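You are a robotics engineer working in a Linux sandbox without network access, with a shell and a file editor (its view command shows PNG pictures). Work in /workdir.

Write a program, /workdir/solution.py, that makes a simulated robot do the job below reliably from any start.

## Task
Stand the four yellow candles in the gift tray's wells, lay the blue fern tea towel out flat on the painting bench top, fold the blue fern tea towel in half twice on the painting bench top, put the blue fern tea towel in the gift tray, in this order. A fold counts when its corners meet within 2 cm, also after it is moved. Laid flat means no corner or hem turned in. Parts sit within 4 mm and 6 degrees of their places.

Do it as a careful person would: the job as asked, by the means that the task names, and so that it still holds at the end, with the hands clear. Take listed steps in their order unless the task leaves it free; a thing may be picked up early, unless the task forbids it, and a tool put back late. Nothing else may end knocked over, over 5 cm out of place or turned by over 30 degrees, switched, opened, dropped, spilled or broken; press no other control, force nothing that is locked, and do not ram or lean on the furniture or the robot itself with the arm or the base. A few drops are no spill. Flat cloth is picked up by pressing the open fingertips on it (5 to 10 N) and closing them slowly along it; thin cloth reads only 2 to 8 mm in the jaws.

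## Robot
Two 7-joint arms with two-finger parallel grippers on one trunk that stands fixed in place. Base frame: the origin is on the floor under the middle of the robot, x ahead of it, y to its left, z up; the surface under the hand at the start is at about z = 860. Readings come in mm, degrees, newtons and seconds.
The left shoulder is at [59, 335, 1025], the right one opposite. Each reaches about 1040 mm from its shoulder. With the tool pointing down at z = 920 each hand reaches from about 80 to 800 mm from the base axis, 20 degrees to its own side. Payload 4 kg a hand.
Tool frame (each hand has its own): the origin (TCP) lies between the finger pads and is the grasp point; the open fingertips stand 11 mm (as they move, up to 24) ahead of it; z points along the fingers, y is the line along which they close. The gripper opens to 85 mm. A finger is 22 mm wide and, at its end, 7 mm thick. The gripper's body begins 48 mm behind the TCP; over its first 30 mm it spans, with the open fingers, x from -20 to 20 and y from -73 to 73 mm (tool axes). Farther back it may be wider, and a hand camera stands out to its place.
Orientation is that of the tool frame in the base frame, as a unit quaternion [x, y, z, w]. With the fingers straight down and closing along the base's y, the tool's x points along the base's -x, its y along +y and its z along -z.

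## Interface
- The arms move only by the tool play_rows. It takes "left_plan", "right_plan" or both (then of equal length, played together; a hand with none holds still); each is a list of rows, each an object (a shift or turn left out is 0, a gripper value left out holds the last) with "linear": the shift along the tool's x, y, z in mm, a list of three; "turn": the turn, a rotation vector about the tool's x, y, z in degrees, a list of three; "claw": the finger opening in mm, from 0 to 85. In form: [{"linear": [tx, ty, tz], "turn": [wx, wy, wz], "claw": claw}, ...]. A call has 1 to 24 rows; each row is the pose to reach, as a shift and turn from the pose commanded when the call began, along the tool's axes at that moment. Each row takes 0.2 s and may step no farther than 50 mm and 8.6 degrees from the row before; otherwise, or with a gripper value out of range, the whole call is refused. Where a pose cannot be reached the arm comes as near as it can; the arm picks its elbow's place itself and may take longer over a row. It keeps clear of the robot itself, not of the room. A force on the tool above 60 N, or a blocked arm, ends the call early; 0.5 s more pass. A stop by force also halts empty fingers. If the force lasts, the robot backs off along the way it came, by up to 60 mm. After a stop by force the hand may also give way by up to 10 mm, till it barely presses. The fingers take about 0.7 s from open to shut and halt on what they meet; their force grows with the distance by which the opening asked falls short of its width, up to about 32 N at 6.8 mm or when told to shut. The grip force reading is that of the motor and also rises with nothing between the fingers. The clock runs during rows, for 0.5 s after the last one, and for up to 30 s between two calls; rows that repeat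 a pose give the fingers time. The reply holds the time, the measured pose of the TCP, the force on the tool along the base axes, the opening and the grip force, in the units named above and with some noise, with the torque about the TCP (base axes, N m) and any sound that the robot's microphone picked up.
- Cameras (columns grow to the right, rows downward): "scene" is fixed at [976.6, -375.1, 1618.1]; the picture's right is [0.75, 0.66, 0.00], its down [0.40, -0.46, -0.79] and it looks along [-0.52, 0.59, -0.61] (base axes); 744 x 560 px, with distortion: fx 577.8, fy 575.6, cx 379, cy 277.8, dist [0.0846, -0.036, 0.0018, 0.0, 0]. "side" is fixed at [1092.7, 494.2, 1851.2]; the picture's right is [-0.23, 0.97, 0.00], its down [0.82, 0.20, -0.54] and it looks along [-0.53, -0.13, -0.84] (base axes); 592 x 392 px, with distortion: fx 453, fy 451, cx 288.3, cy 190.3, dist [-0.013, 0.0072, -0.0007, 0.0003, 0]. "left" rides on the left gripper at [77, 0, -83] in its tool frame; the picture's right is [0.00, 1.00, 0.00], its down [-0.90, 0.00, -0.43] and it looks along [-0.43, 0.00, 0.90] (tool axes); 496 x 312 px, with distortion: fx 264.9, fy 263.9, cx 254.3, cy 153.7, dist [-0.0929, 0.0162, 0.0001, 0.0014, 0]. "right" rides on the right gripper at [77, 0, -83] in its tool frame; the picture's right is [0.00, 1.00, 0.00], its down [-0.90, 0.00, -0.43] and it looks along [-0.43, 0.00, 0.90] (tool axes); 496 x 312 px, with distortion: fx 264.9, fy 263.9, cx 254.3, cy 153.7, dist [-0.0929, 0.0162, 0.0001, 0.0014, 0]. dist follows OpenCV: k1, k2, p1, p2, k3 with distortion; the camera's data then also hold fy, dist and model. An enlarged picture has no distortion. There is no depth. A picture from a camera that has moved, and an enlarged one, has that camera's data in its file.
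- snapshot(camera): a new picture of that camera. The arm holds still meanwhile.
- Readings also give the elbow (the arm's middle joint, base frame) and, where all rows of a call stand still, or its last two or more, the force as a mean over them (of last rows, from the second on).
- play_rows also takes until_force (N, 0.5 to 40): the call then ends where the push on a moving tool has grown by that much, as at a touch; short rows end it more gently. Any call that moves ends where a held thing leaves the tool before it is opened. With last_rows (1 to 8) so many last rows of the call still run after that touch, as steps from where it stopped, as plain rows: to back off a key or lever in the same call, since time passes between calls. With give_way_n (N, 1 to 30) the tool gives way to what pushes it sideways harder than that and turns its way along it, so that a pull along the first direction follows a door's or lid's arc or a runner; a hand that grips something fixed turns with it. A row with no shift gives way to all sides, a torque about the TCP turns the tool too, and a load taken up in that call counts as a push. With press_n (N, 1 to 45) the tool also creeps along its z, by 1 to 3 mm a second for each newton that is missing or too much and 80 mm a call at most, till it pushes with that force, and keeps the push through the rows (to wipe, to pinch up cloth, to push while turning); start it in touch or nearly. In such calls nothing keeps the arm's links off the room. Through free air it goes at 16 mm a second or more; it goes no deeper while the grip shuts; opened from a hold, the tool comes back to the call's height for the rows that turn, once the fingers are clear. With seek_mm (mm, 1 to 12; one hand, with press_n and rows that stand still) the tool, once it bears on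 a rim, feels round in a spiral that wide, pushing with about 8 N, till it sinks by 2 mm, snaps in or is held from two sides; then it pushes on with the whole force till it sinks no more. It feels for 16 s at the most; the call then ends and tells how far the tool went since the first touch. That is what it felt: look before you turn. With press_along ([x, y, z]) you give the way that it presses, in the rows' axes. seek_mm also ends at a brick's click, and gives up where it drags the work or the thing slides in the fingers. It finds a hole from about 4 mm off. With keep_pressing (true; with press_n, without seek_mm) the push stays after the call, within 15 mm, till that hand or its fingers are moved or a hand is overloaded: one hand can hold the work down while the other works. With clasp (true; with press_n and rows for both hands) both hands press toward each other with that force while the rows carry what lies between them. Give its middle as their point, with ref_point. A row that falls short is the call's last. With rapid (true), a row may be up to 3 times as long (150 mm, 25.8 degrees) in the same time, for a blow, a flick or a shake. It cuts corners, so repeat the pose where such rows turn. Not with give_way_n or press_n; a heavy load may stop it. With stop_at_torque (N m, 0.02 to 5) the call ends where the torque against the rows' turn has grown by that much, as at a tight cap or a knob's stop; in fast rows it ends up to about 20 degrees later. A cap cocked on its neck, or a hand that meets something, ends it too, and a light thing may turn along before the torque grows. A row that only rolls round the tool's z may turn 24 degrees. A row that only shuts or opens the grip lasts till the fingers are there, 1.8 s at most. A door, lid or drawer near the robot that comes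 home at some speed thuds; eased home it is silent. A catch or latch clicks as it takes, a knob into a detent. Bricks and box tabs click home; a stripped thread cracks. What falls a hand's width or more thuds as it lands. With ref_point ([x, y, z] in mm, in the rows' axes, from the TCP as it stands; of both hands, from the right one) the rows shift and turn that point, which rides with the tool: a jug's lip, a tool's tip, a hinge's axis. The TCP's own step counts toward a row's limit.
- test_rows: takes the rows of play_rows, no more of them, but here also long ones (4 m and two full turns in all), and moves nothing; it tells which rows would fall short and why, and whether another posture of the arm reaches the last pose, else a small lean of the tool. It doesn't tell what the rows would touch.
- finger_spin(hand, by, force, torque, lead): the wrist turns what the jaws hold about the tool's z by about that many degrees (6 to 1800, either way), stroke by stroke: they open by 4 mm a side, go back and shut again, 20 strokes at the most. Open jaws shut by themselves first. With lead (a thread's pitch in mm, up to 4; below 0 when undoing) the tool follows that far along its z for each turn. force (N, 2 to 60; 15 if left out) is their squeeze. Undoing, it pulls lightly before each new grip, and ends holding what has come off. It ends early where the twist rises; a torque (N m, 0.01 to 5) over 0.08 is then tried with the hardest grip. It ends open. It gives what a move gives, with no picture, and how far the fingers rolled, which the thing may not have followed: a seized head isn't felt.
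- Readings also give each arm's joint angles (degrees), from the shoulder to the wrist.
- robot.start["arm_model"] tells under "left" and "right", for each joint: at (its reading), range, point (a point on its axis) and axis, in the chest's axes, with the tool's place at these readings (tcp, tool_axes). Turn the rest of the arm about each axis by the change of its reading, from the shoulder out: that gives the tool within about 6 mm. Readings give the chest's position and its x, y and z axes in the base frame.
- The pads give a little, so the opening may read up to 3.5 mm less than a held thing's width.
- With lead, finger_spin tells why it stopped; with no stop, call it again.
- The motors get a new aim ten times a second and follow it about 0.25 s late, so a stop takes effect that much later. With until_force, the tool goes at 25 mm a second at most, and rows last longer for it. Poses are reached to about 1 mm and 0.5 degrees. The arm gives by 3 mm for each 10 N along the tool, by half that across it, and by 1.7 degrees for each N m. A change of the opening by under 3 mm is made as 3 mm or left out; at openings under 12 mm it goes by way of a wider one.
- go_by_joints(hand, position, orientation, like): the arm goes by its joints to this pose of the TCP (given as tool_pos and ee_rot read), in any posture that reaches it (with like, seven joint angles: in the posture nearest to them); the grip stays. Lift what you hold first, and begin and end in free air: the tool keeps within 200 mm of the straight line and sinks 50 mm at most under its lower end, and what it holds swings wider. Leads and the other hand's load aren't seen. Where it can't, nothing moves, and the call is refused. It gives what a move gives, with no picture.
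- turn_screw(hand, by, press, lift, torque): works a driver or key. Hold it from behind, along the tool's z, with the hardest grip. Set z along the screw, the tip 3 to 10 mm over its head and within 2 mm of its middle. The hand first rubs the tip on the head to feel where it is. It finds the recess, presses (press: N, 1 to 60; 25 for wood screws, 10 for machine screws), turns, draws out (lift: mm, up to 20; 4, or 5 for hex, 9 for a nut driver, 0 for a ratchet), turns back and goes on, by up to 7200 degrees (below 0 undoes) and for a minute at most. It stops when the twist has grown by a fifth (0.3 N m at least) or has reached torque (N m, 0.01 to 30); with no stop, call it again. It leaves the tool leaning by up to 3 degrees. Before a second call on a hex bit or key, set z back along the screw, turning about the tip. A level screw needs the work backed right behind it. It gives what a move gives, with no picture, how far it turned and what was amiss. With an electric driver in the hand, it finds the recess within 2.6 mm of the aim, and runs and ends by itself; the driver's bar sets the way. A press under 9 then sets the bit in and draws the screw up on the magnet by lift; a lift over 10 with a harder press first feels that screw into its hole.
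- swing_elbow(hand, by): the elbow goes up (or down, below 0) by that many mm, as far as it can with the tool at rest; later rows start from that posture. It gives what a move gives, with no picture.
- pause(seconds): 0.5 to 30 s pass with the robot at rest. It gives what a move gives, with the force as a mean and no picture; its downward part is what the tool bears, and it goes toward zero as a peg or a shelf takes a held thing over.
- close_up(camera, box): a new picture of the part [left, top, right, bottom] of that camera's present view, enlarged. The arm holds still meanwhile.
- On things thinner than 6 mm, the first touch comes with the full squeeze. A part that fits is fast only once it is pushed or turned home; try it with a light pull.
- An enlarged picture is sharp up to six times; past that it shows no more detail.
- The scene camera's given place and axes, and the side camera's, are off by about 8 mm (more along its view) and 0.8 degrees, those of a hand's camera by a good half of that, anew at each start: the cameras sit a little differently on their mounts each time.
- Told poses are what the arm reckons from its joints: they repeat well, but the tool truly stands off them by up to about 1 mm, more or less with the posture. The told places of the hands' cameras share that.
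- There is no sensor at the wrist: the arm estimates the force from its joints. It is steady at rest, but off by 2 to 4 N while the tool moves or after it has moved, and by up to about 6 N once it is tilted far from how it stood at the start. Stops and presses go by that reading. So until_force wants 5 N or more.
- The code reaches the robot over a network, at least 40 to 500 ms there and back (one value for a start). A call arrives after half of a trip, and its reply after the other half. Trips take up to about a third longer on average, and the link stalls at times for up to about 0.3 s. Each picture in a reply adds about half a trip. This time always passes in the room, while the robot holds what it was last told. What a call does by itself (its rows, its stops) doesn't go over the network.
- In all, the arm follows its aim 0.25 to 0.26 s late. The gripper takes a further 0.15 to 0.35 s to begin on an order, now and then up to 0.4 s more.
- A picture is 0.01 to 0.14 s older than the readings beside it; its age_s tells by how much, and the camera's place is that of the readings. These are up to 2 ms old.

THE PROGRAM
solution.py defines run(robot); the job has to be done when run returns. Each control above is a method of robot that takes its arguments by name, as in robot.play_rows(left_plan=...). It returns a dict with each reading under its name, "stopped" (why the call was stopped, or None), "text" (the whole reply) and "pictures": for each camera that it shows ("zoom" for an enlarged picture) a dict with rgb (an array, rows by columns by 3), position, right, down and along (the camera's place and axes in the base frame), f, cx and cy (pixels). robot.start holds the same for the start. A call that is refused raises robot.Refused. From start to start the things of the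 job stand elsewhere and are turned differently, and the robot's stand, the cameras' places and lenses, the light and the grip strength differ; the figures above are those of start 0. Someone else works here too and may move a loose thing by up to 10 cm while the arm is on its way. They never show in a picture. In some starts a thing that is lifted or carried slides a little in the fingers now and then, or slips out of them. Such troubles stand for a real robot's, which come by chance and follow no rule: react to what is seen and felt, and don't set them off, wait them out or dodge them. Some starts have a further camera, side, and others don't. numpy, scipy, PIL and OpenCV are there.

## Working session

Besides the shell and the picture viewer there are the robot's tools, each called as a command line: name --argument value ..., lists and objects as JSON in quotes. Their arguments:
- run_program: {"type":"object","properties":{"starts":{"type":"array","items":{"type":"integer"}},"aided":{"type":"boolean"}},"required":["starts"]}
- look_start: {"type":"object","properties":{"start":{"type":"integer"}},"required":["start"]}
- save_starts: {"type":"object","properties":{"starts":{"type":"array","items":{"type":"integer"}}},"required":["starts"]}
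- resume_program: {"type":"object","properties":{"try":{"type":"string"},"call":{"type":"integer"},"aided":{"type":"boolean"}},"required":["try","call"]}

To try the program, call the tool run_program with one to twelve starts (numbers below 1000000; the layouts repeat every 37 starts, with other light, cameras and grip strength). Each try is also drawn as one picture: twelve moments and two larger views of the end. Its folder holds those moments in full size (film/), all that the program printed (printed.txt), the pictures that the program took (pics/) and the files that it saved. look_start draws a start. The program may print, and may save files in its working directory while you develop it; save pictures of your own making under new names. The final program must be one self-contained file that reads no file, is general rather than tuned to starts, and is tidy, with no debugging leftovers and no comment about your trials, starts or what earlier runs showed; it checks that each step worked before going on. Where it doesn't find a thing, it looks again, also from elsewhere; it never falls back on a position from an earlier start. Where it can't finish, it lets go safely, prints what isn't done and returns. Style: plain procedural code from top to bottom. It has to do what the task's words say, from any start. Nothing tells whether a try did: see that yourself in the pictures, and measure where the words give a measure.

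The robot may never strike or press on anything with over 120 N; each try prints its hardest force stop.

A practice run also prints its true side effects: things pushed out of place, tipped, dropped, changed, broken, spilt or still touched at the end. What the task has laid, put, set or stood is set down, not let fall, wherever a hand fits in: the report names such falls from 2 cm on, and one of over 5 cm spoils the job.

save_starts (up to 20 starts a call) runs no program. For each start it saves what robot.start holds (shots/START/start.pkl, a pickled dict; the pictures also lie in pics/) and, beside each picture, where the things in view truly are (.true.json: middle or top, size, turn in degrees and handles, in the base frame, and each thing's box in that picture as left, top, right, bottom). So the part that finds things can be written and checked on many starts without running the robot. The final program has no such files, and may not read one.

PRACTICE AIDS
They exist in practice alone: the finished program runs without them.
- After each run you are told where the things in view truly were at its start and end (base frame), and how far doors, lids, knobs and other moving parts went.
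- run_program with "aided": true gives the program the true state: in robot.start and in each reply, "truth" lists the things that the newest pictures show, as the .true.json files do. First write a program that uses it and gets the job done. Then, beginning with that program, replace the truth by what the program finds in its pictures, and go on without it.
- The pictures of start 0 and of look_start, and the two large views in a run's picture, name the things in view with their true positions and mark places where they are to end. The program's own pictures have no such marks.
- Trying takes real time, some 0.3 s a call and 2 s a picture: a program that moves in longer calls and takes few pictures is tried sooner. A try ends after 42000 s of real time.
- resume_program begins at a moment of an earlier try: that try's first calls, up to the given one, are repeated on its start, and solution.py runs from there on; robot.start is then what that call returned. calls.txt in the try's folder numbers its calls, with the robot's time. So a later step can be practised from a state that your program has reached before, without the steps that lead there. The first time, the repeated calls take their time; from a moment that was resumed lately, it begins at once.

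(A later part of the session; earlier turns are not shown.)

```bash
cd /workdir; sed -n 900,1330p solution.py
```

```text
    return {"place": place + near[depth < depth.min() + 1.5].mean(0) - 2.0 * unit(long + short), "long": long, "short": short}


def pointed_tips(towel):
    """Where the outline stands out most, in the form of corners with a low score."""
    outline = towel["points"][towel["cloth"] & ~ndimage.binary_erosion(towel["cloth"])]
    inside = towel["points"][towel["cloth"]]
    tips = []
    for angle in range(0, 360, 30):
        place = outline[np.argmax(outline @ along(angle))]
        near = inside[np.linalg.norm(inside - place, axis=1) < 45.0] - place
        inward, share = heading(near.mean(0)), len(near) * STEP ** 2 / (np.pi * 45.0 ** 2)
        tips.append({"place": place, "long": along(inward - 45.0), "short": along(inward + 45.0),
                     "score": float(np.clip(1.0 - 2.0 * share, 0.0, 0.55)), "tip": True})
    return tips


def find_edge(robot, hand):
    """How far ahead the bench's near edge lies."""
    target = at(state["towel"].mean(0), BENCH)
    view = look_at(robot, hand, target, 460.0, 80.0 * SIDE[hand])
    red, green, cool = tones(view)
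    wood = (np.abs(red) < 0.5) & (np.abs(cool - red) < 0.25) & (np.abs(red - green) < 0.12)
    points = grid(target - [130.0, 0.0, 0.0], (170.0, 130.0), BENCH, 2.0)
    share = sample(view, np.maximum(wood, blue(view)), points).mean(1)
    return points[np.argmin(np.cumsum(share - 0.6)), 0, 0]


def hem_end(towel, corner):
    """Follow the long hem from a corner for as long as it runs smoothly along the outline.

    Returns the end in the form of a corner, with the length of the hem up to there."""
    outline = max(cv2.findContours(towel["cloth"].astype(np.uint8), cv2.RETR_EXTERNAL, cv2.CHAIN_APPROX_NONE)[0], key=len)[:, 0]
    outline = ndimage.gaussian_filter1d(towel["points"][outline[:, 1], outline[:, 0]], 2.0, axis=0, mode="wrap")
    outline = np.roll(outline, -np.linalg.norm(outline - corner["place"], axis=1).argmin(), axis=0)
    if (outline[-20] - outline[20]) @ corner["long"] > 0.0:
        outline = outline[::-1]
    lengths = np.concatenate([[0.0], np.cumsum(np.linalg.norm(np.diff(outline, axis=0), axis=1))])
    path = np.column_stack([np.interp(np.arange(0.0, 460.0, 4.0), lengths, outline[:, k]) for k in (0, 1)])
    inward = np.sign(wrap(heading(corner["short"]) - heading(corner["long"])))
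    bends = np.zeros(len(path))
    for k in range(12, len(path) - 6):
        bends[k] = inward * wrap(heading(path[k + 6] - path[k]) - heading(path[k] - path[k - 9]))
    k = next((k for k in range(12, 96) if abs(bends[k]) > 27.0 or path[k, 0] < state["edge"] + 22.0), 96)
    if bends[k] > 27.0:
        k += bends[k:k + 7].argmax()
    long = unit(path[k - 10] - path[k - 2])
    return {"place": path[k], "long": long, "short": along(heading(long) - 90.0 * inward), "score": 0.0, "length": 4.0 * k}


def outline_box(towel, lengthwise):
    """The middle, the two axes and the size of the rectangle round the towel; the first axis is near the given way."""
    points = towel["points"][cv2.morphologyEx(towel["cloth"].astype(np.uint8), cv2.MORPH_OPEN, disc(2.0)) > 0]
    turn = cv2.minAreaRect(points.astype(np.float32))[2] - heading(lengthwise)
    axes = np.array([along(heading(lengthwise) + (turn + 45.0) % 90.0 - 45.0 + side) for side in (0.0, -90.0)])
    low, high = (points @ axes.T).min(0), (points @ axes.T).max(0)
    return (low + high) / 2 @ axes, axes, high - low


def striped_end(towel, place, out):
    """The folded towel's end near this place: its middle, the way out, and how its stripe lies."""
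    depth = (place - towel["points"]) @ out
    stripe = towel["points"][towel["white"] & (depth < 42.0)] - place
    if len(stripe) < 100:
        return {"place": place, "out": out, "bend": 99.0, "span": 0.0, "hem": 0.0}
    for limit in (12.0, 8.0):
        line = np.polyfit(stripe @ [-out[1], out[0]], stripe @ out, 1)
        misses = np.abs(np.polyval(line, stripe @ [-out[1], out[0]]) - stripe @ out)
        bend, stripe = np.percentile(misses, 98), stripe[misses < max(limit, np.median(misses))]
    axes = np.array([along(heading(out) - np.degrees(np.arctan(line[0])) + side) for side in (0.0, 90.0)])
    cloth = (towel["points"][towel["cloth"] & (depth < 60.0)] - place) @ axes.T
    middle = np.percentile(cloth[:, 1], [1, 99]).mean()
    outermost = np.percentile(cloth[np.abs(cloth[:, 1] - middle) < 25.0, 0], 99) if np.any(np.abs(cloth[:, 1] - middle) < 25.0) else 0.0
    return {"place": place + [outermost, middle] @ axes, "out": axes[0], "bend": bend, "span": np.ptp(stripe @ axes[1]),
            "hem": outermost - np.mean(stripe @ axes[0])}


def both_ends(towel, lengthwise):
    """The rectangle round the towel, as outline_box gives it, and its two striped ends."""
    middle, axes, size = outline_box(towel, lengthwise)
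    return middle, axes, size, [striped_end(towel, middle + side * size[0] / 2 * axes[0], side * axes[0]) for side in (1.0, -1.0)]


def hem_bulge(view, corner):
    """How far the short hem bulges out behind this corner. In a slanting view, that is a ridge in the cloth."""
    offsets = grid((20.0, 0.0), (60.0, 40.0), 0.0, 0.5) @ [at(corner["short"], 0.0), at(corner["long"], 0.0), UP]
    cloth = sample(view, blue(view), at(corner["place"], BENCH + 2.0) + offsets) > 0.5
    hem = 0.5 * cloth.argmax(1)[cloth[:, :104].any(1)][2:]
    return np.max(np.linspace(hem[0], hem[-1], len(hem)) - hem) if len(hem) > 80 else 0.0


def stand_by(hand, work):
    """A waypoint well to the side of the point at which the other hand works."""
    aside = np.clip(SIDE[hand] * work[1] + 560.0, 200.0, 860.0)
    return to([480.0, SIDE[hand] * aside, BENCH + 280.0], 50.0 * SIDE[hand], 0.0, 85.0)


def come_to(robot, hand, waypoint, work, within=16.0):
    """Bring one hand to its work, with the other out of its way."""
    rise(robot, HANDS, 100.0)
    idle = other(hand)
    if SIDE[hand] * (waypoint[0][1] - pose_of(idle)[0][1]) < 380.0:
        move(robot, {idle: stand_by(idle, work)}, idle=idle)
    move(robot, {hand: waypoint, idle: stand_by(idle, work)}, within=within, idle=idle)
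    for arm in HANDS:
        untwist(robot, arm)


def look_at_towel(robot, hand, near, distance=470.0, level=BENCH + 2.0):
    """A map of the whole towel. Looks farther round where the towel is not near this point."""
    searches = [(0.0, 0.0), (0.0, -300.0), (0.0, 300.0)]
    for looks in range(8):
        target = at(near, level)
        come_to(robot, hand, viewpoint(hand, target, distance), target, 150.0)
        view = snapshot(robot, hand)
        seen = towel_points(view, target, (330.0, 480.0))
        if len(seen):
            state["towel"] = seen
            near, half = (seen.max(0) + seen.min(0))[:2] / 2, (seen.max(0) - seen.min(0))[:2] / 2
            pixels = project(view, seen)
            if looks > 5 or pixels.min() > 10.0 and np.all(pixels.max(0) < [view["rgb"].shape[1] - 10.0, state["finger row"][hand] - 4.0]):
                return towel_map(close_up(robot, hand, at(near, level), half + 25.0), near, half + 40.0, level)
            near, distance = near - [15.0, 0.0], max(distance + 25.0, 3.2 * half[0])
        elif searches:
            near, distance = state["place"] + searches.pop(0), 560.0
    raise GiveUp("the towel was not found again")


def check_unmoved(robot, hand, towel, point):
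    """From above the point, compare the towel's outline there with its map."""
    view = snapshot(robot, hand)
    points = np.dstack([towel["points"], np.full(towel["cloth"].shape, towel["level"])])
    near = (np.linalg.norm(towel["points"] - point, axis=2) < 110.0) & (project(view, points)[..., 1] < state["finger row"][hand] - 4.0)
    inside = ndimage.distance_transform_edt(towel["cloth"]) * STEP > 8.0
    outside = ndimage.distance_transform_edt(~towel["cloth"]) * STEP > 8.0
    red, _, cool = tones(view)
    cool = sample(view, cool - red + 3.0, points) - 3.0
    if (near & (inside & (np.abs(cool) < 0.2) | outside & (cool > 0.95))).sum() * STEP ** 2 > 300.0:
        raise Setback("the towel has been moved")


# ---------------------------------------------------------------- pinching cloth
# A hold is (point, yaw, cant). At a hem, the outer finger stands on the bench and gathers all layers; the cant,
# a lean toward the cloth, keeps it down there. With both fingers on the cloth only the top layer is taken.

# Strokes over a pleat: each point's distance ahead of where the pinch let go, its height, and the fingers' opening.
UNROLL = ((0.0, 36.0, 50.0), (-38.0, 36.0, 16.0), (-38.0, 9.0, 16.0), (-3.0, 9.0, 16.0), (10.0, 6.0, 16.0), (10.0, 36.0, 16.0))
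FLATTEN = ((-20.0, 36.0, 16.0), (-20.0, 13.0, 16.0), (3.0, 10.0, 16.0), (15.0, 3.0, 16.0))
WIPE = ((10.0, 9.0, 30.0), (30.0, 7.0, 30.0), (42.0, 3.0, 30.0))


def lean_for(hand, point, yaw):
    """The least lean about the fingers' closing line with which the hand reaches this point of the bench."""
    way = along(yaw) * np.sign(along(yaw) @ along(azimuth(hand, point)))
    lean = next((lean for lean in range(0, 40, 2) if reachable(hand, at(point, BENCH + 15.0), lean * way)), 40.0)
    return lean * way


def on_cloth(hand, hold, height, claw=None):
    """A waypoint with the fingertips' lowest edge this high over the hold."""
    point, yaw, cant = hold
    tilt = lean_for(hand, point, yaw)
    lean = np.linalg.norm(tilt)
    return to(at(point + unit(tilt) * min(lean, 8.0), BENCH + height + 11.0 * np.sin(np.radians(lean))), yaw, tilt + cant, claw)


def corner_hold(hand, corner, end, turn, top_only):
    """The cost and the hold with which this hand best takes a corner that is then carried to the end and turned by that much.

    The pleat is best along the long hem, with the camera outward."""
    hems = np.array([corner["long"], corner["short"]])
    pleats = [((1.0, 0.0), (22.0, 14.0), (0.0, 1.0), 6.0 * ("tip" in corner)),
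              ((1.0, 1.0), (23.0, 23.0), (0.3, 0.3), 5.0 * ("tip" not in corner)),
              ((0.0, 1.0), (14.0, 22.0), (1.0, 0.0), 7.0),
              ((-1.0, 1.0), (14.0, 14.0), (0.7, 0.7), 9.0)]
    holds = []
    for way, insets, inward, cost in pleats:
        point = corner["place"] + (insets + 17.0 * top_only * np.array(inward)) @ hems
        for yaw, extra in ((heading(way @ hems) + 180.0, 0.0), (heading(way @ hems), 3.0)):
            yaw = near_yaw(hand, point, yaw)
            wound = max(abs(yaw - azimuth(hand, point)), abs(yaw + turn - azimuth(hand, end)))
            lean = np.linalg.norm(lean_for(hand, point, yaw))
            extra += sum(15.0 for tried in state["tried"] if np.linalg.norm(tried - point) < 25.0)
            holds.append((cost + extra + 0.6 * lean + 1.5 * max(lean - 16.0, 0.0) + max(wound - 145.0, 0.0),
                          (point, yaw, 1.5 * (not top_only) * (inward @ hems))))
    return min(holds, key=lambda hold: hold[0])


def holding(hands=HANDS):
    """Those of the hands that have cloth between their fingers."""
    return [hand for hand in hands if 0.6 < reading(hand, "finger_gap") < 25.0]


def check_hold(hands):
    if len(holding(hands)) < len(hands):
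        raise Setback("the cloth is not in the fingers")


def hover(robot, holds, claw):
    """Bring the hands over their holds."""
    if len(holds) == 2:
        rise(robot, HANDS, 100.0)
        move(robot, {hand: on_cloth(hand, hold, 130.0, claw) for hand, hold in holds.items()})
    else:
        (hand, hold), = holds.items()
        come_to(robot, hand, on_cloth(hand, hold, 130.0, claw), hold[0])


def pinch(robot, holds, towel=None):
    """Press the open fingertips on the cloth, and shut them along it. Given a map, first sees that it still holds good."""
    state["tried"] += [hold[0] for hold in holds.values()]
    hover(robot, holds, 50.0)
    hand = list(holds)[-1]
    if towel is not None:
        check_unmoved(robot, hand, towel, holds[hand][0])
    floor = 0.0 if towel is None else towel["level"] - BENCH - 2.0
    move(robot, {hand: [on_cloth(hand, hold, floor + height) for height in (25.0, 3.0)] for hand, hold in holds.items()})
    press_and_shut(robot, list(holds))


def press_and_shut(robot, hands):
    keep(robot.play_rows(**{hand + "_plan": [{}, {}, {}, {"claw": 0.0}] for hand in hands}, press_n=9.5))
    check_hold(hands)


def draw_taut(robot, widest):
    """Part the hands, to this width at the most, till the hem between them is taut. Returns the width to carry it with."""
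    tips = np.array([pose_of(hand)[0] for hand in HANDS])
    check_hold(HANDS)
    move(robot, {hand: to(tips.mean(0) + SIDE[hand] * widest / 2 * unit(tips[0] - tips[1])) for hand in HANDS}, speed=14.0, until_force=5.5)
    check_hold(HANDS)
    return np.linalg.norm(pose_of("left")[0] - pose_of("right")[0]) - 5.0


def iron(robot, lines, level, strokes):
    """Stroke a hem down along each hand's line (a point and a way), and press it."""
    paths = {hand: [] for hand in lines}
    for hand, (point, way) in lines.items():
        for ahead, height, claw in strokes:
            tip = at(point + ahead * way, level + height)
            slopes = np.abs(tool_axes(pose_of(hand)[1], within_reach(hand, tip, np.zeros(2)))[2, :2])
            paths[hand].append(to(tip + slopes @ [11.0, claw / 2 + 7.0] * UP, None, 0.0, claw))
    move(robot, paths, speed=70.0)
    keep(robot.play_rows(**{hand + "_plan": [{}] * 5 for hand in lines}, press_n=8.0))


def put_cloth_down(robot):
    """Bring what the hands hold in the air down on the place for spreading, and let go."""
    tips = {hand: pose_of(hand)[0] for hand in holding()}
    if any(tip[2] > BENCH + 30.0 or tip[0] < state["edge"] + 20.0 for tip in tips.values()):
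        shift = state["place"] - np.mean(list(tips.values()), axis=0)[:2]
        heights = {hand: max(tip[2], BENCH + 120.0) for hand, tip in tips.items()}
        attempt(move, robot, {hand: [to(at(tip, heights[hand])), to(at(tip[:2] + shift - [40.0, 0.0], heights[hand]), None, 0.0),
                                     to(at(tip[:2] + shift + [110.0, 0.0], BENCH + 15.0))] for hand, tip in tips.items()}, within=80.0)
    narrow = [hand for hand in HANDS if reading(hand, "finger_gap") < 45.0]
    if narrow:
        grip(robot, narrow, 60.0)


# ---------------------------------------------------------------- laying the towel flat

def fetch(robot, towel):
    """Take the towel by its middle from the tray or near it, and bring it back to the place for spreading."""
    wells, row, across = tray_axes()
    room = np.minimum(ndimage.distance_transform_edt(towel["cloth"]) * STEP, np.abs((towel["points"] - wells[:2]) @ across[:2]) - 50.0)
    hand, hold = state["tray hand"], (towel["points"][np.unravel_index(room.argmax(), room.shape)], heading(row), 0.0)
    hover(robot, {hand: hold}, 50.0)
    move(robot, {hand: on_cloth(hand, hold, 85.0)})
    touch_down(robot, hand, BENCH)
    press_and_shut(robot, [hand])
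    move(robot, {hand: to(at(hold[0], BENCH + 430.0))}, within=80.0)
    put_cloth_down(robot)


def drag(robot, towel, corners, let_go, may_slide):
    """Draw a corner along the bench, so that the cloth opens behind it. Returns where it was left.

    A corner that lies the wrong way round for that is first lifted till the towel hangs free."""
    toward_tray = np.sign(state["tray side"][1])
    plans = []
    for way, lifted in [(toward_tray, True)] + ([(1.0, False), (-1.0, False)] if may_slide else []):
        for corner in corners + pointed_tips(towel):
            turn = wrap(-90.0 * way - heading(corner["long"] + corner["short"]))
            hem_side = along(heading(corner["long"]) + turn)[0] * ("tip" not in corner)
            end = state["place"] + [-55.0 * hem_side, state["room"][way]]
            shoulder = SHOULDER["left" if way > 0 else "right"]
            end[0] = min(end[0], max(shoulder[0] + np.sqrt(max(690.0 ** 2 - (end[1] - shoulder[1]) ** 2, 0.0)), state["edge"] + 70.0))
            travel, lead = way * (np.array([end, corner["place"]]) - towel["middle"])[:, 1]
            worth = 50.0 * corner["score"]
            if not lifted:
                worth += 0.12 * min(travel, 400.0) + 0.4 * min(lead - 40.0, 0.0) - 0.1 * abs(turn) - 0.6 * max(abs(turn) - 70.0, 0.0)
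            worth -= 25.0 * any(np.linalg.norm(corner["place"] - place) < 60.0 for place in let_go)
            worth -= 100.0 * (corner["place"][0] < state["edge"] + 10.0)
            top = at(state["place"] + [0.0, state["room"][way] - 480.0 * way], BENCH + 400.0)
            for hand in HANDS:
                cost, hold = corner_hold(hand, corner, end, turn, lifted and towel["open"] < 0.56)
                far = max(np.linalg.norm(end - SHOULDER[hand][:2]) - 700.0, 0.0)
                far += 4.0 * lifted * max(np.linalg.norm((top - SHOULDER[hand])[:2]) - 650.0, 0.0)
                plans.append((worth - cost - 0.05 * far, hand, hold, turn, end, top if lifted else None))
    _, hand, hold, turn, end, top = max(plans, key=lambda plan: plan[0])
    pinch(robot, {hand: hold})
    point, yaw = hold[0], hold[1] + turn
    before = end - 130.0 * unit(end - (towel["middle"] if top is None else top[:2]))
    if top is None:
        path = [to(at(point + 40.0 * unit(before - point), BENCH + 60.0))]
    else:
        path = [to(at(point, BENCH + 90.0)), to(at((point + towel["middle"]) / 2, BENCH + 330.0)), to(top, yaw, 0.0)]
    outermost = max(point, end, key=lambda place: -SIDE[hand] * place[1])
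    move(robot, {hand: path, other(hand): stand_by(other(hand), outermost)}, speed=200.0, within=60.0, idle=other(hand))
    move(robot, {hand: [to(at(before, BENCH + 55.0), yaw, 0.0), to(at(end, BENCH + 7.0), yaw, 0.0)]}, speed=200.0)
    grip(robot, [hand], 50.0)
    return [end]


def hem_pairs(towel, corners, let_go):
    """Pairs of places that may lie on one long hem, each with a measure of doubt."""
    tips = [tip for tip in pointed_tips(towel) if any(np.linalg.norm(tip["place"] - place) < 50.0 for place in let_go)
            and all(np.linalg.norm(tip["place"] - corner["place"]) > 40.0 for corner in corners)]
    for corner in corners:
        end = hem_end(towel, corner)
        met = [second for second in corners if np.linalg.norm(second["place"] - end["place"]) < 30.0 and second["long"] @ end["long"] > 0.7]
        doubt = 0.25 * max(TOWEL_LENGTH - 10.0 - end["length"], 0.0) + 25.0 * (1.0 - corner["score"])
        if met:
            yield corner, met[0], doubt + 25.0 * (1.0 - met[0]["score"])
        elif end["length"] > 315.0:
            yield corner, end, doubt + 22.0
        for second in corners + tips:
            toward = second["place"] - corner["place"]
            if "tip" in second:
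                hems = [along(heading(second["long"] + second["short"]) + side) for side in (45.0, -45.0)]
                long, short = sorted(hems, key=lambda way: way @ toward)
                second = dict(second, long=long, short=short)
            askew = abs(wrap(heading(corner["long"]) - heading(toward))) + abs(wrap(heading(second["long"]) - heading(-toward)))
            yield corner, second, 8.0 + 0.5 * askew + 25.0 * (2.0 - corner["score"] - max(second["score"], 0.7))


def ferns_between(towel, first, second):
    """The white area, in square mm, along the line from one corner to the other. A long hem that lies on top has none."""
    hem = second["place"] - first["place"]
    inward = along(heading(hem) + 90.0)
    offsets = towel["points"][towel["white"]] - first["place"]
    u, v = offsets @ unit(hem), offsets @ inward * np.sign(inward @ (first["short"] + second["short"]))
    return np.sum((u > 45.0) & (u < np.linalg.norm(hem) - 45.0) & (v > 0.0) & (v < 16.0)) * STEP ** 2


def long_hem(towel, corners, let_go):
    """How both hands best take one long hem: each hand's hold and turn. None where no such hem shows."""
    plans = []
    for *pair, doubt in hem_pairs(towel, [corner for corner in corners if corner["score"] > 0.6], let_go):
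        pair = dict(zip(HANDS, sorted(pair, key=lambda corner: -corner["place"][1])))
        hem = pair["left"]["place"] - pair["right"]["place"]
        if not 255.0 < np.linalg.norm(hem) < 465.0 or hem[1] < 140.0:
            continue
        if all(any(np.linalg.norm(corner["place"] - place) < 60.0 for place in let_go) for corner in pair.values()):
            doubt += 50.0 if towel["open"] > 0.85 else 25.0
        doubt += np.clip(0.05 * (ferns_between(towel, *pair.values()) - 120.0), 0.0, 40.0)
        holds = {}
        for hand, corner in pair.items():
            turn = wrap(-90.0 * SIDE[hand] - heading(corner["long"]))
            cost, hold = corner_hold(hand, corner, state["place"] + [0.0, SIDE[hand] * 180.0], turn, 0.46 < towel["open"] < 0.56)
            doubt += 0.7 * cost + 100.0 * (hold[0][0] < state["edge"] + 16.0)
            holds[hand] = hold, turn
        plans.append((doubt, holds))
    doubt, holds = min(plans, key=lambda plan: plan[0], default=(np.inf, None))
    return holds if doubt < 72.0 else None


def lay(robot, holds):
    """Hang the towel taut from both hands, and draw it over the bench's near edge onto the top. Returns where they left it."""
    edge, middle = state["edge"], state["place"][1]
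    points = {hand: hold[0] for hand, (hold, _) in holds.items()}

    def both(width, *places):
        return {hand: [to([edge + ahead, middle + SIDE[hand] * width / 2, BENCH + height], hold[1] + turn, 0.0)
                       for ahead, height in places] for hand, (hold, turn) in holds.items()}

    pinch(robot, {hand: hold for hand, (hold, _) in holds.items()})
    width = np.clip(0.93 * np.linalg.norm(points["left"] - points["right"]), 205.0, 360.0)
    move(robot, {hand: [to(at(points[hand], BENCH + 60.0)), *path] for hand, path in both(width, (100.0, 270.0)).items()})
    width = draw_taut(robot, 430.0)
    move(robot, both(width, (-40.0, 280.0), (-40.0, 110.0), (30.0, 60.0), (190.0, 35.0), (260.0, 6.0)), speed=200.0)
    tips = {hand: pose_of(hand)[0][:2] + [0.0, 5.0 * SIDE[hand]] for hand in HANDS}
    grip(robot, HANDS, 50.0)
    iron(robot, {hand: (tip, along(0.0)) for hand, tip in tips.items()}, BENCH + 1.0, UNROLL + FLATTEN)
    return [tip + [PLEAT, 0.0] for tip in tips.values()]


def spread_corners(towel, corners):
    """Where the towel lies spread and square to the robot: its near and its far pair of corners, left first. Otherwise None."""
    corners = sorted([corner for corner in corners if corner["score"] > 0.42][:4], key=lambda corner: -corner["place"][1])
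    if len(corners) < 4 or towel["open"] < 0.88:
        return None
    pairs = list(zip(*(sorted(side, key=lambda corner: corner["place"][0]) for side in (corners[:2], corners[2:]))))
    near, far = np.array([[corner["place"] for corner in pair] for pair in pairs])
    if np.linalg.norm(far - near, axis=1).min() < TOWEL_WIDTH - 18.0 or abs(heading(near[0] + far[0] - near[1] - far[1]) - 90.0) > 20.0:
        return None
    return pairs if near[:, 0].min() > state["edge"] + 12.0 else None


def unevenness(pair, opposite):
    """By how much a long hem or the short ones fall short of their lengths, or its corners of lying square and flat."""
    sides = [np.linalg.norm(a["place"] - b["place"]) for a, b in zip(pair, opposite)]
    return max(TOWEL_LENGTH - np.linalg.norm(pair[0]["place"] - pair[1]["place"]), np.ptp(sides) + 6.0, TOWEL_WIDTH + 8.0 - min(sides),
               300.0 * (1.0 - min(corner["score"] for corner in pair)))


def smooth(robot, pair):
    """Stroke both corners of a long hem outward, and draw them apart till it is straight."""
    hem = pair[0]["place"] - pair[1]["place"]
    pull = max(TOWEL_LENGTH - np.linalg.norm(hem), 0.0) / 2 + 1.0

    def both(inset, height, shift=0.0):
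        return {hand: on_cloth(hand, (corner["place"] + inset * (corner["long"] + corner["short"]) + SIDE[hand] * shift * unit(hem),
                                      heading(SIDE[hand] * hem), 0.0), height, 0.0) for hand, corner in zip(HANDS, pair)}

    rise(robot, HANDS, 100.0)
    move(robot, both(45.0, 110.0))
    move(robot, both(45.0, 9.0))
    move(robot, both(13.0, 5.0), speed=60.0)
    rows = {hand: row_to(hand, pose_of(hand)[0] + at(SIDE[hand] * pull * unit(hem), 0.0), tool_frame(hand)[1], None) for hand in HANDS}
    pulls = {hand: [{"linear": [share * shift for shift in row["linear"]]} for share in (0.25, 0.5, 0.75, 1.0)]
             for hand, row in rows.items()}
    keep(robot.play_rows(**{hand + "_plan": [{}] * 5 + pulls[hand] for hand in HANDS}, press_n=5.0))
    grip(robot, HANDS, 16.0)


def splay(robot, hand, corner):
    """Press both fingers on a corner and open them outward: the inner one holds the cloth, and the outer one unfolds its tip."""
    inward = unit(corner["long"] + corner["short"])
    point = corner["place"] + 44.0 * inward
    yaw = min((heading(inward) + side for side in (90.0, -90.0)), key=lambda yaw: abs(wrap(yaw - azimuth(hand, point))))
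```

```bash
cd /workdir; sed -n 1330,1730p solution.py
```

```text
    yaw = min((heading(inward) + side for side in (90.0, -90.0)), key=lambda yaw: abs(wrap(yaw - azimuth(hand, point))))
    hold = point, yaw, -2.0 * inward
    hover(robot, {hand: hold}, 12.0)
    move(robot, {hand: [on_cloth(hand, hold, height) for height in (25.0, 3.0)]})
    keep(robot.play_rows(**{hand + "_plan": [{}] * 5}, press_n=6.0))
    rows = [row_to(hand, pose_of(hand)[0] - at(wider / 2 * inward, 0.0), tool_frame(hand)[1], 12.0 + wider)
            for wider in (11.0, 22.0, 33.0, 44.0)]
    keep(robot.play_rows(**{hand + "_plan": rows + rows[-1:] * 3}, press_n=6.0))


def turned_end(towel):
    """Where the towel lies spread but for a short hem that is turned over on top: the hand on that side. Otherwise None."""
    _, axes, size, ends = both_ends(towel, along(90.0))
    ends = dict(zip(HANDS, ends))
    spread = towel["open"] >= 0.82 and abs(axes[0][0]) <= 0.25 and min(end["span"] for end in ends.values()) >= 235.0
    if not spread or not 20.0 < TOWEL_LENGTH - size[0] < 56.0:
        return None
    hand = max(HANDS, key=lambda hand: abs(ends[hand]["hem"] - STRIPE))
    return hand if from_wells(ends[hand]["place"]) > 132.0 + TOWEL_LENGTH - size[0] else None


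def turn_back(robot, towel, turned):
    """Hold the towel down with one hand, and stroke the turned hem outward with the other."""
    middle, axes, size = outline_box(towel, along(90.0))
    insets = {turned: TOWEL_LENGTH - size[0] + 20.0, other(turned): 30.0}
    holds = {hand: (middle + SIDE[hand] * (size[0] / 2 - insets[hand]) * axes[0], heading(SIDE[hand] * axes[0]), 0.0) for hand in HANDS}
    hover(robot, holds, 85.0)
    move(robot, {hand: [on_cloth(hand, hold, height) for height in (15.0, -10.0)] for hand, hold in holds.items()})
    keep(robot.play_rows(**{hand + "_plan": [{}] * 7 for hand in HANDS}, press_n=5.0))
    end = pose_of(turned)[0] + at(SIDE[turned] * (2.0 * insets[turned] - 24.0) * axes[0], 0.0)
    move(robot, {turned: to(end), other(turned): to()}, speed=40.0, within=30.0, press_n=5.0)


def rescaled(towel):
    """Correct the camera's depth where the flat towel shows too small or too large, by its stripes and its area alike."""
    stripes = [end["place"] - end["hem"] * end["out"] for end in both_ends(towel, along(90.0))[3]]
    scales = np.array([np.linalg.norm(stripes[0] - stripes[1]) / STRIPES_APART, np.sqrt(towel["open"])])
    if abs(scales.mean() - 1.0) < 0.012 or np.ptp(scales) > 0.007:
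        return False
    state["error"][state["towel hand"]][2] += 470.0 * (1.0 - 1.0 / scales.mean())
    return True


def ridge_near(robot, far):
    """Look aslant at the far corner that will come to lie on top, upside down. A ridge behind it would make it stand up then."""
    hand, corner = state["towel hand"], min(far, key=lambda corner: from_wells(corner["place"]))
    target = at(corner["place"] + 20.0 * corner["long"] + 25.0 * corner["short"], BENCH + 2.0)
    come_to(robot, hand, viewpoint(hand, target, 300.0, heading(corner["long"]), aslant=55.0), target, 150.0)
    return hem_bulge(close_up(robot, hand, target, 70.0), corner)


def lay_flat(robot, slides):
    """Spread the towel till it lies flat. Returns its map, and its near and far pair of corners."""
    let_go, near, hoped, allowed = [], state["towel"].mean(0)[:2], 0.0, 14.0
    strokes, stalls, splayed, ridge = 0, 0, [], 3.5
    while state["reading"]["t"] < PATIENCE:
        try:
            towel = look_at_towel(robot, state["towel hand"], near)
            if from_wells(towel["middle"]) < 170.0:
                fetch(robot, towel)
                near = state["place"]
                continue
            corners = towel_corners(towel)
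            pairs = spread_corners(towel, corners)
            if pairs is not None:
                flaws = [unevenness(*pairs), unevenness(*pairs[::-1])]
                flat = towel["open"] > 0.965 and max(flaws) < allowed
                if (flat or strokes == 2 and max(flaws) < 24.0) and rescaled(towel):
                    continue
                hand, corner = min((item for pair in pairs for item in zip(HANDS, pair)), key=lambda item: item[1]["score"])
                if flat:
                    if ridge_near(robot, pairs[1]) < ridge:
                        return towel, *pairs
                    ridge += 0.7
                elif corner["score"] < 0.955 and all(np.linalg.norm(corner["place"] - place) > 60.0 for place in splayed):
                    splayed, near = splayed + [corner["place"]], towel["middle"]
                    splay(robot, hand, corner)
                    continue
                elif strokes < 2 and corner["score"] > 0.78:
                    strokes, allowed, near = strokes + 1, min(allowed + 1.5, 20.0), towel["middle"]
                    smooth(robot, pairs[int(flaws[1] + 0.1 * (strokes == 1) > flaws[0])])
                    continue
            elif strokes == 0 and turned_end(towel):
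                strokes, near, hoped = 1, towel["middle"], 0.0
                turn_back(robot, towel, turned_end(towel))
                continue
            stalls, strokes, splayed, hoped = stalls + (towel["open"] < hoped), 0, [], 0.0
            holds = long_hem(towel, corners, let_go) if stalls < 2 else None
            if holds is None:
                let_go = drag(robot, towel, corners, let_go, stalls < 2 and (slides == 0 or slides < 2 and towel["open"] > 0.56))
                near, slides, stalls = let_go[0] + 200.0 * unit(state["place"] - let_go[0]), (slides + 1) % 3, 0
            else:
                let_go, near, hoped = lay(robot, holds), state["place"], min(towel["open"] + 0.04, 0.93)
            state["tried"] = []
        except Setback as setback:
            print("Spreading the towel again:", setback)
            put_cloth_down(robot)
    raise GiveUp("the towel would not lie flat")


def find_room(robot):
    """Choose the place on the bench for spreading and folding: beside the tray, where both hands reach."""
    way = np.sign(state["tray side"][1])
    hand = state["towel hand"] = "right" if way > 0 else "left"
    rise(robot, HANDS, 150.0)
    move(robot, {other(hand): parked(other(hand))}, within=150.0)
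    state["edge"] = find_edge(robot, hand)
    tray = way * tray_axes()[0][1]
    apart = np.clip(tray, 365.0, 627.0)
    state["place"] = np.array([state["edge"] + 160.0, way * (tray - apart)])
    state["room"] = {way: way * min(apart - 200.0, 330.0), -way: -way * 280.0}
    state["tried"] = []


# ---------------------------------------------------------------- folding the towel and putting it in the tray

ARC = ((0.06, 0.3), (0.28, 0.8), (0.55, 1.0), (0.8, 0.62), (0.95, 0.22), (1.0, 0.0))      # shares of a fold's length and height


def over_arc(starts, ends, way, low, height, arc):
    """Each hand's waypoints along a part of the arc from its start to its end, each a point and a heading.

    The hands come down leaning into the fold, so that the hem falls forward from them."""
    return {hand: [to(at(start + share * (ends[hand][0] - start), low + raised * height),
                      yaw + share * wrap(ends[hand][1] - yaw), -25.0 * share * way) for share, raised in arc]
            for hand, (start, yaw) in starts.items()}


def lay_down(robot, paths, way, level):
    """Follow the paths to the end of a fold, let go, and wipe the hem flat. Returns the lines that were wiped."""
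    move(robot, paths, speed=150.0)
    check_hold(list(paths))
    lines = {hand: (pose_of(hand)[0][:2], way) for hand in paths}
    grip(robot, list(paths), 30.0)
    iron(robot, lines, level, WIPE)
    return lines


def corner_near(robot, hand, place):
    """The place of the flat corner that this hand's camera sees near this one."""
    corners = towel_corners(towel_map(snapshot(robot, hand), place, 110.0))
    return next((corner["place"] for corner in corners if corner["score"] > 0.5 and np.linalg.norm(corner["place"] - place) < 60.0), place)


def fold_lengthwise(robot, towel, near, far):
    """With both hands, draw the towel nearer and fold its near long hem onto the far one. Returns the strip's middle and its way."""
    near, far = (np.array([corner["place"] for corner in pair]) for pair in (near, far))
    half = np.linalg.norm(near[0] - near[1]) / 2 - 22.0

    def beside(hem, offset):
        way = unit(hem[0] - hem[1])
        middle = hem.mean(0) + offset * along(heading(way) - 90.0)
        return {hand: (middle + SIDE[hand] * half * way, heading(SIDE[hand] * way)) for hand in HANDS}

    ahead = unit((far - near).sum(0))
    holds = {hand: (*start, 1.5 * ahead) for hand, start in beside(near, 14.0).items()}
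    pinch(robot, holds, towel)
    move(robot, {hand: to(at(hold[0], BENCH + 30.0)) for hand, hold in holds.items()}, speed=120.0)
    half = max(draw_taut(robot, 2 * half + 26.0) / 2, half + 2.0)       # the middle of a slack hem flops back
    far = far - max(far[:, 0].min() - state["edge"] - 165.0, GATHER) * ahead
    starts = beside(far, PLEAT - TOWEL_WIDTH)
    move(robot, over_arc(starts, beside(far, -PLEAT), ahead, BENCH + 13.0, 80.0, ARC[:3]), speed=120.0)
    check_hold(HANDS)
    far = np.array([corner_near(robot, hand, place) for hand, place in zip(HANDS, far)])
    lay_down(robot, over_arc(starts, beside(far, -PLEAT), ahead, BENCH + 13.0, 80.0, ARC[3:]), ahead, BENCH + 2.0)
    return far.mean(0) - TOWEL_WIDTH / 4 * ahead, unit(far[0] - far[1])


def unfold(robot, middle, axes, size):
    """Lay the strip out again by the top layer of its far side, where its hems are."""
    lay(robot, {hand: ((middle + [SIDE[hand] * (size[0] / 2 - 22.0), size[1] / 2 - 32.0] @ axes, heading(SIDE[hand] * axes[0]), 0.0),
                       90.0 - heading(axes[0])) for hand in HANDS})


def fold_across(robot, towel, first, second):
    """Fold the strip's first end onto its second. Returns the middle and the way to the open end."""
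    point, way = first["place"] - 14.0 * first["out"], second["out"]
    end = second["place"] - (GATHER + PLEAT + 6.5) * way + [2.0, 0.0]
    hand = min(HANDS, key=lambda hand: np.linalg.norm([point, end] - SHOULDER[hand][:2], axis=1).max())
    side = 90.0 * np.sign(way[1])
    start = point, heading(-first["out"]) - side
    pinch(robot, {hand: (*start, -2.4 * first["out"])}, towel)
    if reading(hand, "finger_gap") < 4.15:
        raise Setback("the pleat does not hold both layers")
    move(robot, {other(hand): stand_by(other(hand), max(point, end, key=lambda place: -SIDE[hand] * place[1]))}, idle=other(hand))
    arc = over_arc({hand: start}, {hand: (end, heading(way) - side)}, way, BENCH + 16.0, 120.0, ARC)
    end = lay_down(robot, arc, way, BENCH + 5.0)[hand][0]
    rise(robot, [hand], 40.0)
    iron(robot, {hand: (end + (TOWEL_WIDTH / 4 - 13.0) * along(heading(way) - side), way)}, BENCH + 6.0, FLATTEN)
    return end + (PLEAT - TOWEL_LENGTH / 4) * way, way


def scoop_place(near):
    """The hand, and the point of the bench's edge near this one, with which the towel is best taken by its faces."""
    wells, _, across = tray_axes()
    plans = []
    for hand in HANDS:
        for y in near[1] + np.arange(-400.0, 400.0, 10.0):
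            point = np.array([state["edge"], y, BENCH])
            wrist = point - WRIST_TO_TIP * tool_axes(0.0, SCOOP)[:, 2]
            if from_wells(point) > 225.0 and reachable(hand, point, SCOOP, 270.0) and np.linalg.norm(wrist - SHOULDER[other(hand)]) > 190.0:
                far = max(np.linalg.norm(wells + 120.0 * across - SHOULDER[hand]) - 650.0, 0.0)
                plans.append((abs(y - near[1]) + 3.0 * far + 40.0 * (hand != state["tray hand"]), hand, point[:2]))
    return min(plans, key=lambda plan: plan[0])[1:]


def slide(robot, hand, towel, point, way, stop, turn):
    """Press on this point of the folded towel, whose open end is that way, and slide it to the stop with this turn."""
    yaw = min((near_yaw(hand, point, heading(side * way)) for side in (1.0, -1.0)),
              key=lambda yaw: max(abs(yaw - azimuth(hand, point)), abs(yaw + turn - azimuth(hand, stop))))
    hover(robot, {hand: (point, yaw, 0.0)}, 85.0)
    check_unmoved(robot, hand, towel, point)
    move(robot, {hand: [on_cloth(hand, (point, yaw, 0.0), towel["level"] - BENCH + height) for height in (15.0, -10.0)]})
    keep(robot.play_rows(**{hand + "_plan": [{}] * 4}, press_n=5.0))
    level = pose_of(hand)[0][2]
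    path = [to(at(point + 0.6 * (stop - point), level), yaw + turn, 0.0), to(at(stop, level))]
    move(robot, {hand: path}, speed=70.0, within=30.0, press_n=5.0)


def scoop(robot, hand, point):
    """Pass one finger under the end that hangs over the edge at this point, raise it, and shut the other on it."""
    yaw = min((90.0, -90.0), key=lambda yaw: abs(wrap(yaw - azimuth(hand, point))))
    fingers = tool_axes(yaw, SCOOP)[:, 2]
    upward = np.array([-fingers[2], 0.0, fingers[0]])

    def lower_tip(back, height, claw):
        return to(at(point - [back, 0.0], BENCH + height) + 13.0 * (claw / 85.0) ** 3 * fingers + claw / 2 * upward, yaw, SCOOP, claw)

    come_to(robot, hand, lower_tip(65.0, 90.0, 85.0), point)
    move(robot, {hand: [lower_tip(60.0, -44.0, 85.0), lower_tip(25.0, -44.0, 85.0)]}, speed=150.0)
    move(robot, {hand: [lower_tip(2.0, -44.0, 85.0), *(lower_tip(2.0, -2.0, claw) for claw in (85.0, 70.0, 55.0, 40.0, 24.0))]}, speed=50.0)
    grip(robot, [hand], 0.0)
    check_hold([hand])


def lift(robot, hand):
    """Raise the scooped towel till it hangs over the bench, and see that all its layers are held."""
    tip, yaw, _ = pose_of(hand)
    move(robot, {hand: [to(at(tip + [10.0, 0.0, 0.0], BENCH + 70.0)), to(at(tip + [65.0, 0.0, 0.0], BENCH + 170.0), yaw, SCOOP / 2),
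                        to(at(tip + [115.0, 0.0, 0.0], BENCH + 260.0), yaw, 0.0)]}, speed=150.0)
    check_hold([hand])
    view = snapshot(robot, hand)
    if blue(view).sum(1).max() > 0.6 * view["matrix"][0, 0]:
        raise Setback("a layer of the towel hangs out")


def towel_goal():
    """The middle of the towel's place in the tray, and the way along it."""
    wells, row, across = tray_axes()
    return (wells + 120.0 * across)[:2], row[:2]


def tray_moved(view, finger_row):
    """Whether a candle's top is missing from its place, of those that neither the towel nor the fingers hide."""
    red, _, cool = tones(view)
    wrong = ((cool - red < 0.3) & (yellow(view) < 0.5)).astype(np.float32)
    wrong[int(finger_row):] = 0.0
    return any(sample(view, wrong, grid(well, 8.0, TRAY_FLOOR + CANDLE_LENGTH, 2.0)).mean() > 0.7 for well in state["wells"])


def put_in_tray(robot, hand):
    """Draw the hanging towel over the tray's far rim into its place."""
    turn = pose_of(hand)[1]
    for _ in range(3):
        goal, row = towel_goal()
        yaw = turn + heading(row)
        move(robot, {hand: to(at(goal + 165.0 * row, BENCH + 250.0), yaw, 0.0)}, speed=150.0)
        check_hold([hand])
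        if not tray_moved(snapshot(robot, hand), state["finger row"][hand]):
            break
        look_at_tray(robot, hand, laden=True)
    else:
        raise Setback("the tray is not where it was seen")
    end = goal - (TOWEL_LENGTH / 4 - OVERHANG - 8.0) * row
    lean = next((lean for lean in (40.0, 30.0, 20.0) if reachable(hand, at(end - 32.0 * row, TRAY_FLOOR), lean * row, 270.0)), 10.0)
    over_rim = [to(at(goal + ahead * row, BENCH + height), yaw, 0.0) for ahead, height in ((165.0, 185.0), (110.0, 140.0))]
    down = [to(at(end + ahead * row, TRAY_FLOOR + height), yaw, lean * row) for ahead, height in ((90.0, 70.0), (30.0, 32.0), (0.0, 14.0))]
    move(robot, {hand: over_rim + down}, speed=100.0)
    grip(robot, [hand], 20.0)
    clear = end - 32.0 * row
    attempt(move, robot, {hand: [to(at(clear, TRAY_FLOOR + 45.0)), to(at(clear, BENCH + 120.0), yaw, 0.0)]}, speed=100.0)


def unfilled(towel, size):
    """The share of the rectangle round the towel that is bare."""
    return 1.0 - towel["open"] * TOWEL_LENGTH * TOWEL_WIDTH / size.prod()


def strip_flaw(towel, size, axes, ends):
    """Below 1 where the towel is folded once with its hems together: a full outline, and a straight, whole stripe at each end."""
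    stripes = [max((end["bend"] - 3.5) / 3.6, abs(end["span"] - 126.5) / 9.0, (end["hem"] - STRIPE) / 6.6, abs(end["out"] @ axes[1]) / 0.12)
               for end in ends]
    return max(abs(size[0] - TOWEL_LENGTH) / 14.0, (unfilled(towel, size) - 0.02) / 0.078, *stripes)


def corner_gap(towel, size, end):
    """An estimate, in mm, of the widest gap between the corners of the twice folded towel.

    Layers that do not lie true make it longer or wider, bend or double the stripe, or put the top fern off the middle."""
    axes = np.array([end["out"], along(heading(end["out"]) + 90.0 * np.sign(state["tray side"][1]))])
    white, cloth = ((towel["points"][towel[kind]] - end["place"]) @ axes.T for kind in ("white", "cloth"))
    fern, hems = white[(white[:, 0] < -42.0) & (np.abs(white[:, 1]) < 56.0), 1], cloth[cloth[:, 0] > -30.0, 1]
    if not len(fern) or not len(hems):
        return np.inf
    excess = np.maximum([size[0] - 188.0, 183.0 - size[0], size[1] - 130.0, end["bend"] - 3.5, end["span"] - 129.0, 124.0 - end["span"],
                         unfilled(towel, size) - 0.06], 0.0) * [1.6, 2.0, 1.6, 3.6, 1.3, 2.0, 400.0]
    return np.linalg.norm([9.3, 0.9 * (np.percentile(hems, 99.5) - fern.mean() - 64.0), 1.5 * (end["hem"] - 22.0), *excess])


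def fold_strip(robot, near, way, allowed):
    """Fold the once folded towel again. Returns its middle and the way to its open end, or None where it has to be spread anew."""
    for _ in range(4):
        towel = look_at_towel(robot, state["towel hand"], near, 400.0, BENCH + 3.0)
        near, axes, size, ends = both_ends(towel, way)
        if strip_flaw(towel, size, axes, ends) > allowed:
            break
        first, second = sorted(ends, key=lambda end: from_wells(end["place"]))
        try:
            if from_wells(first["place"]) > 148.0:
                return fold_across(robot, towel, first, second)
            point = second["place"] - 45.0 * second["out"]
            stop = point + (175.0 - from_wells(first["place"])) * second["out"]
            slide(robot, state["towel hand"], towel, point, second["out"], stop, 0.0)
        except Setback as setback:
            print("Beginning the second fold again:", setback)
            if holding():
                allowed = 0.0       # the pleat has shifted the layers, and a fold would hide that
            put_cloth_down(robot)
    if abs(size[0] - TOWEL_LENGTH) < 25.0 and abs(axes[0][0]) < 0.3:
        unfold(robot, near, axes, size)
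    return None


def pack_towel(robot):
    """Spread the towel, fold it twice and put it in the tray. What it looks like after each step decides the next one."""
    stage, folds, nudges = "crumpled", 0, 0
    while state["reading"]["t"] < PATIENCE + 300.0:
        try:
            if stage in ("crumpled", "spoilt"):
                flat, stage = lay_flat(robot, 2 * (stage == "spoilt")), "crumpled"
                packet, folds = fold_strip(robot, *fold_lengthwise(robot, *flat), 1.0 + 0.07 * min(folds, 5)), folds + 1
                if packet is None:
                    stage = "spoilt"
                    continue
                (near, way), stage, nudges = packet, "folded", 0
            if stage == "in the tray":
                towel = look_at_towel(robot, state["tray hand"], near, 330.0, TRAY_FLOOR + 6.0)
            else:
                towel = look_at_towel(robot, state["towel hand"], near, 300.0, BENCH + 5.0)
            near, (way, _), size = outline_box(towel, way)
            point = near + (TOWEL_LENGTH / 2 - size[0] / 2 - OVERHANG - INSET) * way
            goal, row = towel_goal()
            gap = corner_gap(towel, size, striped_end(towel, near + size[0] / 2 * way, way))
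            if gap > {"folded": 16.0, "at the edge": 45.0, "in the tray": 16.0}[stage] + 0.25 * min(folds, 10) or nudges > 7:
                stage = "spoilt"
            elif stage == "in the tray":
                turn = wrap(heading(-row) - heading(way))
                if np.linalg.norm(near - goal) < 12.0 + 4.0 * nudges and abs(turn) < 6.0 + 2.0 * nudges:
                    return
                nudges += 1
                slide(robot, state["tray hand"], towel, near, way, goal, turn)
                near, way = goal, -row
            elif stage == "folded" or abs(point[0] - INSET - state["edge"]) > 4.0 + 2.0 * nudges or abs(way[1]) > 0.08 + 0.04 * nudges:
                hand, stop = scoop_place(point)
                turn, nudges = wrap(180.0 - heading(way)), nudges + 1
                slide(robot, hand, towel, point, way, stop + [INSET, 0.0], turn)
                near, way, stage = stop + [60.0, 0.0], along(180.0 - turn / 4), "at the edge"       # it may lag in the turn
            else:
                hand, nudges = scoop_place(point)[0], nudges + 1
                scoop(robot, hand, np.array([state["edge"], point[1]]))
                stage = "spoilt"        # until it has been laid down
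                lift(robot, hand)
                put_in_tray(robot, hand)
                near, way, stage, nudges = towel_goal()[0], -towel_goal()[1], "in the tray", 0
        except Setback as setback:
            print("Taking up the towel again:", setback)
            put_cloth_down(robot)
    raise GiveUp("its folds would not hold")


def run(robot):
    keep(robot.start)
    learn_lenses(robot)
    undone = "the candles are not all in their wells, and the towel is not folded and in the tray"
    try:
        unwind_wrists(robot)
        survey(robot)
        share_out(robot)
        stand_candles(robot)
        undone = "the towel is not folded and in the tray"
        find_room(robot)
        pack_towel(robot)
        undone = "the candles are no longer all in their wells"
        stand_candles(robot)
    except (GiveUp, Setback, robot.Refused) as trouble:
        print("Not done: %s (%s)." % (undone, trouble))
        if "place" in state:
            put_cloth_down(robot)
    attempt(rise, robot, HANDS, 200.0)
```

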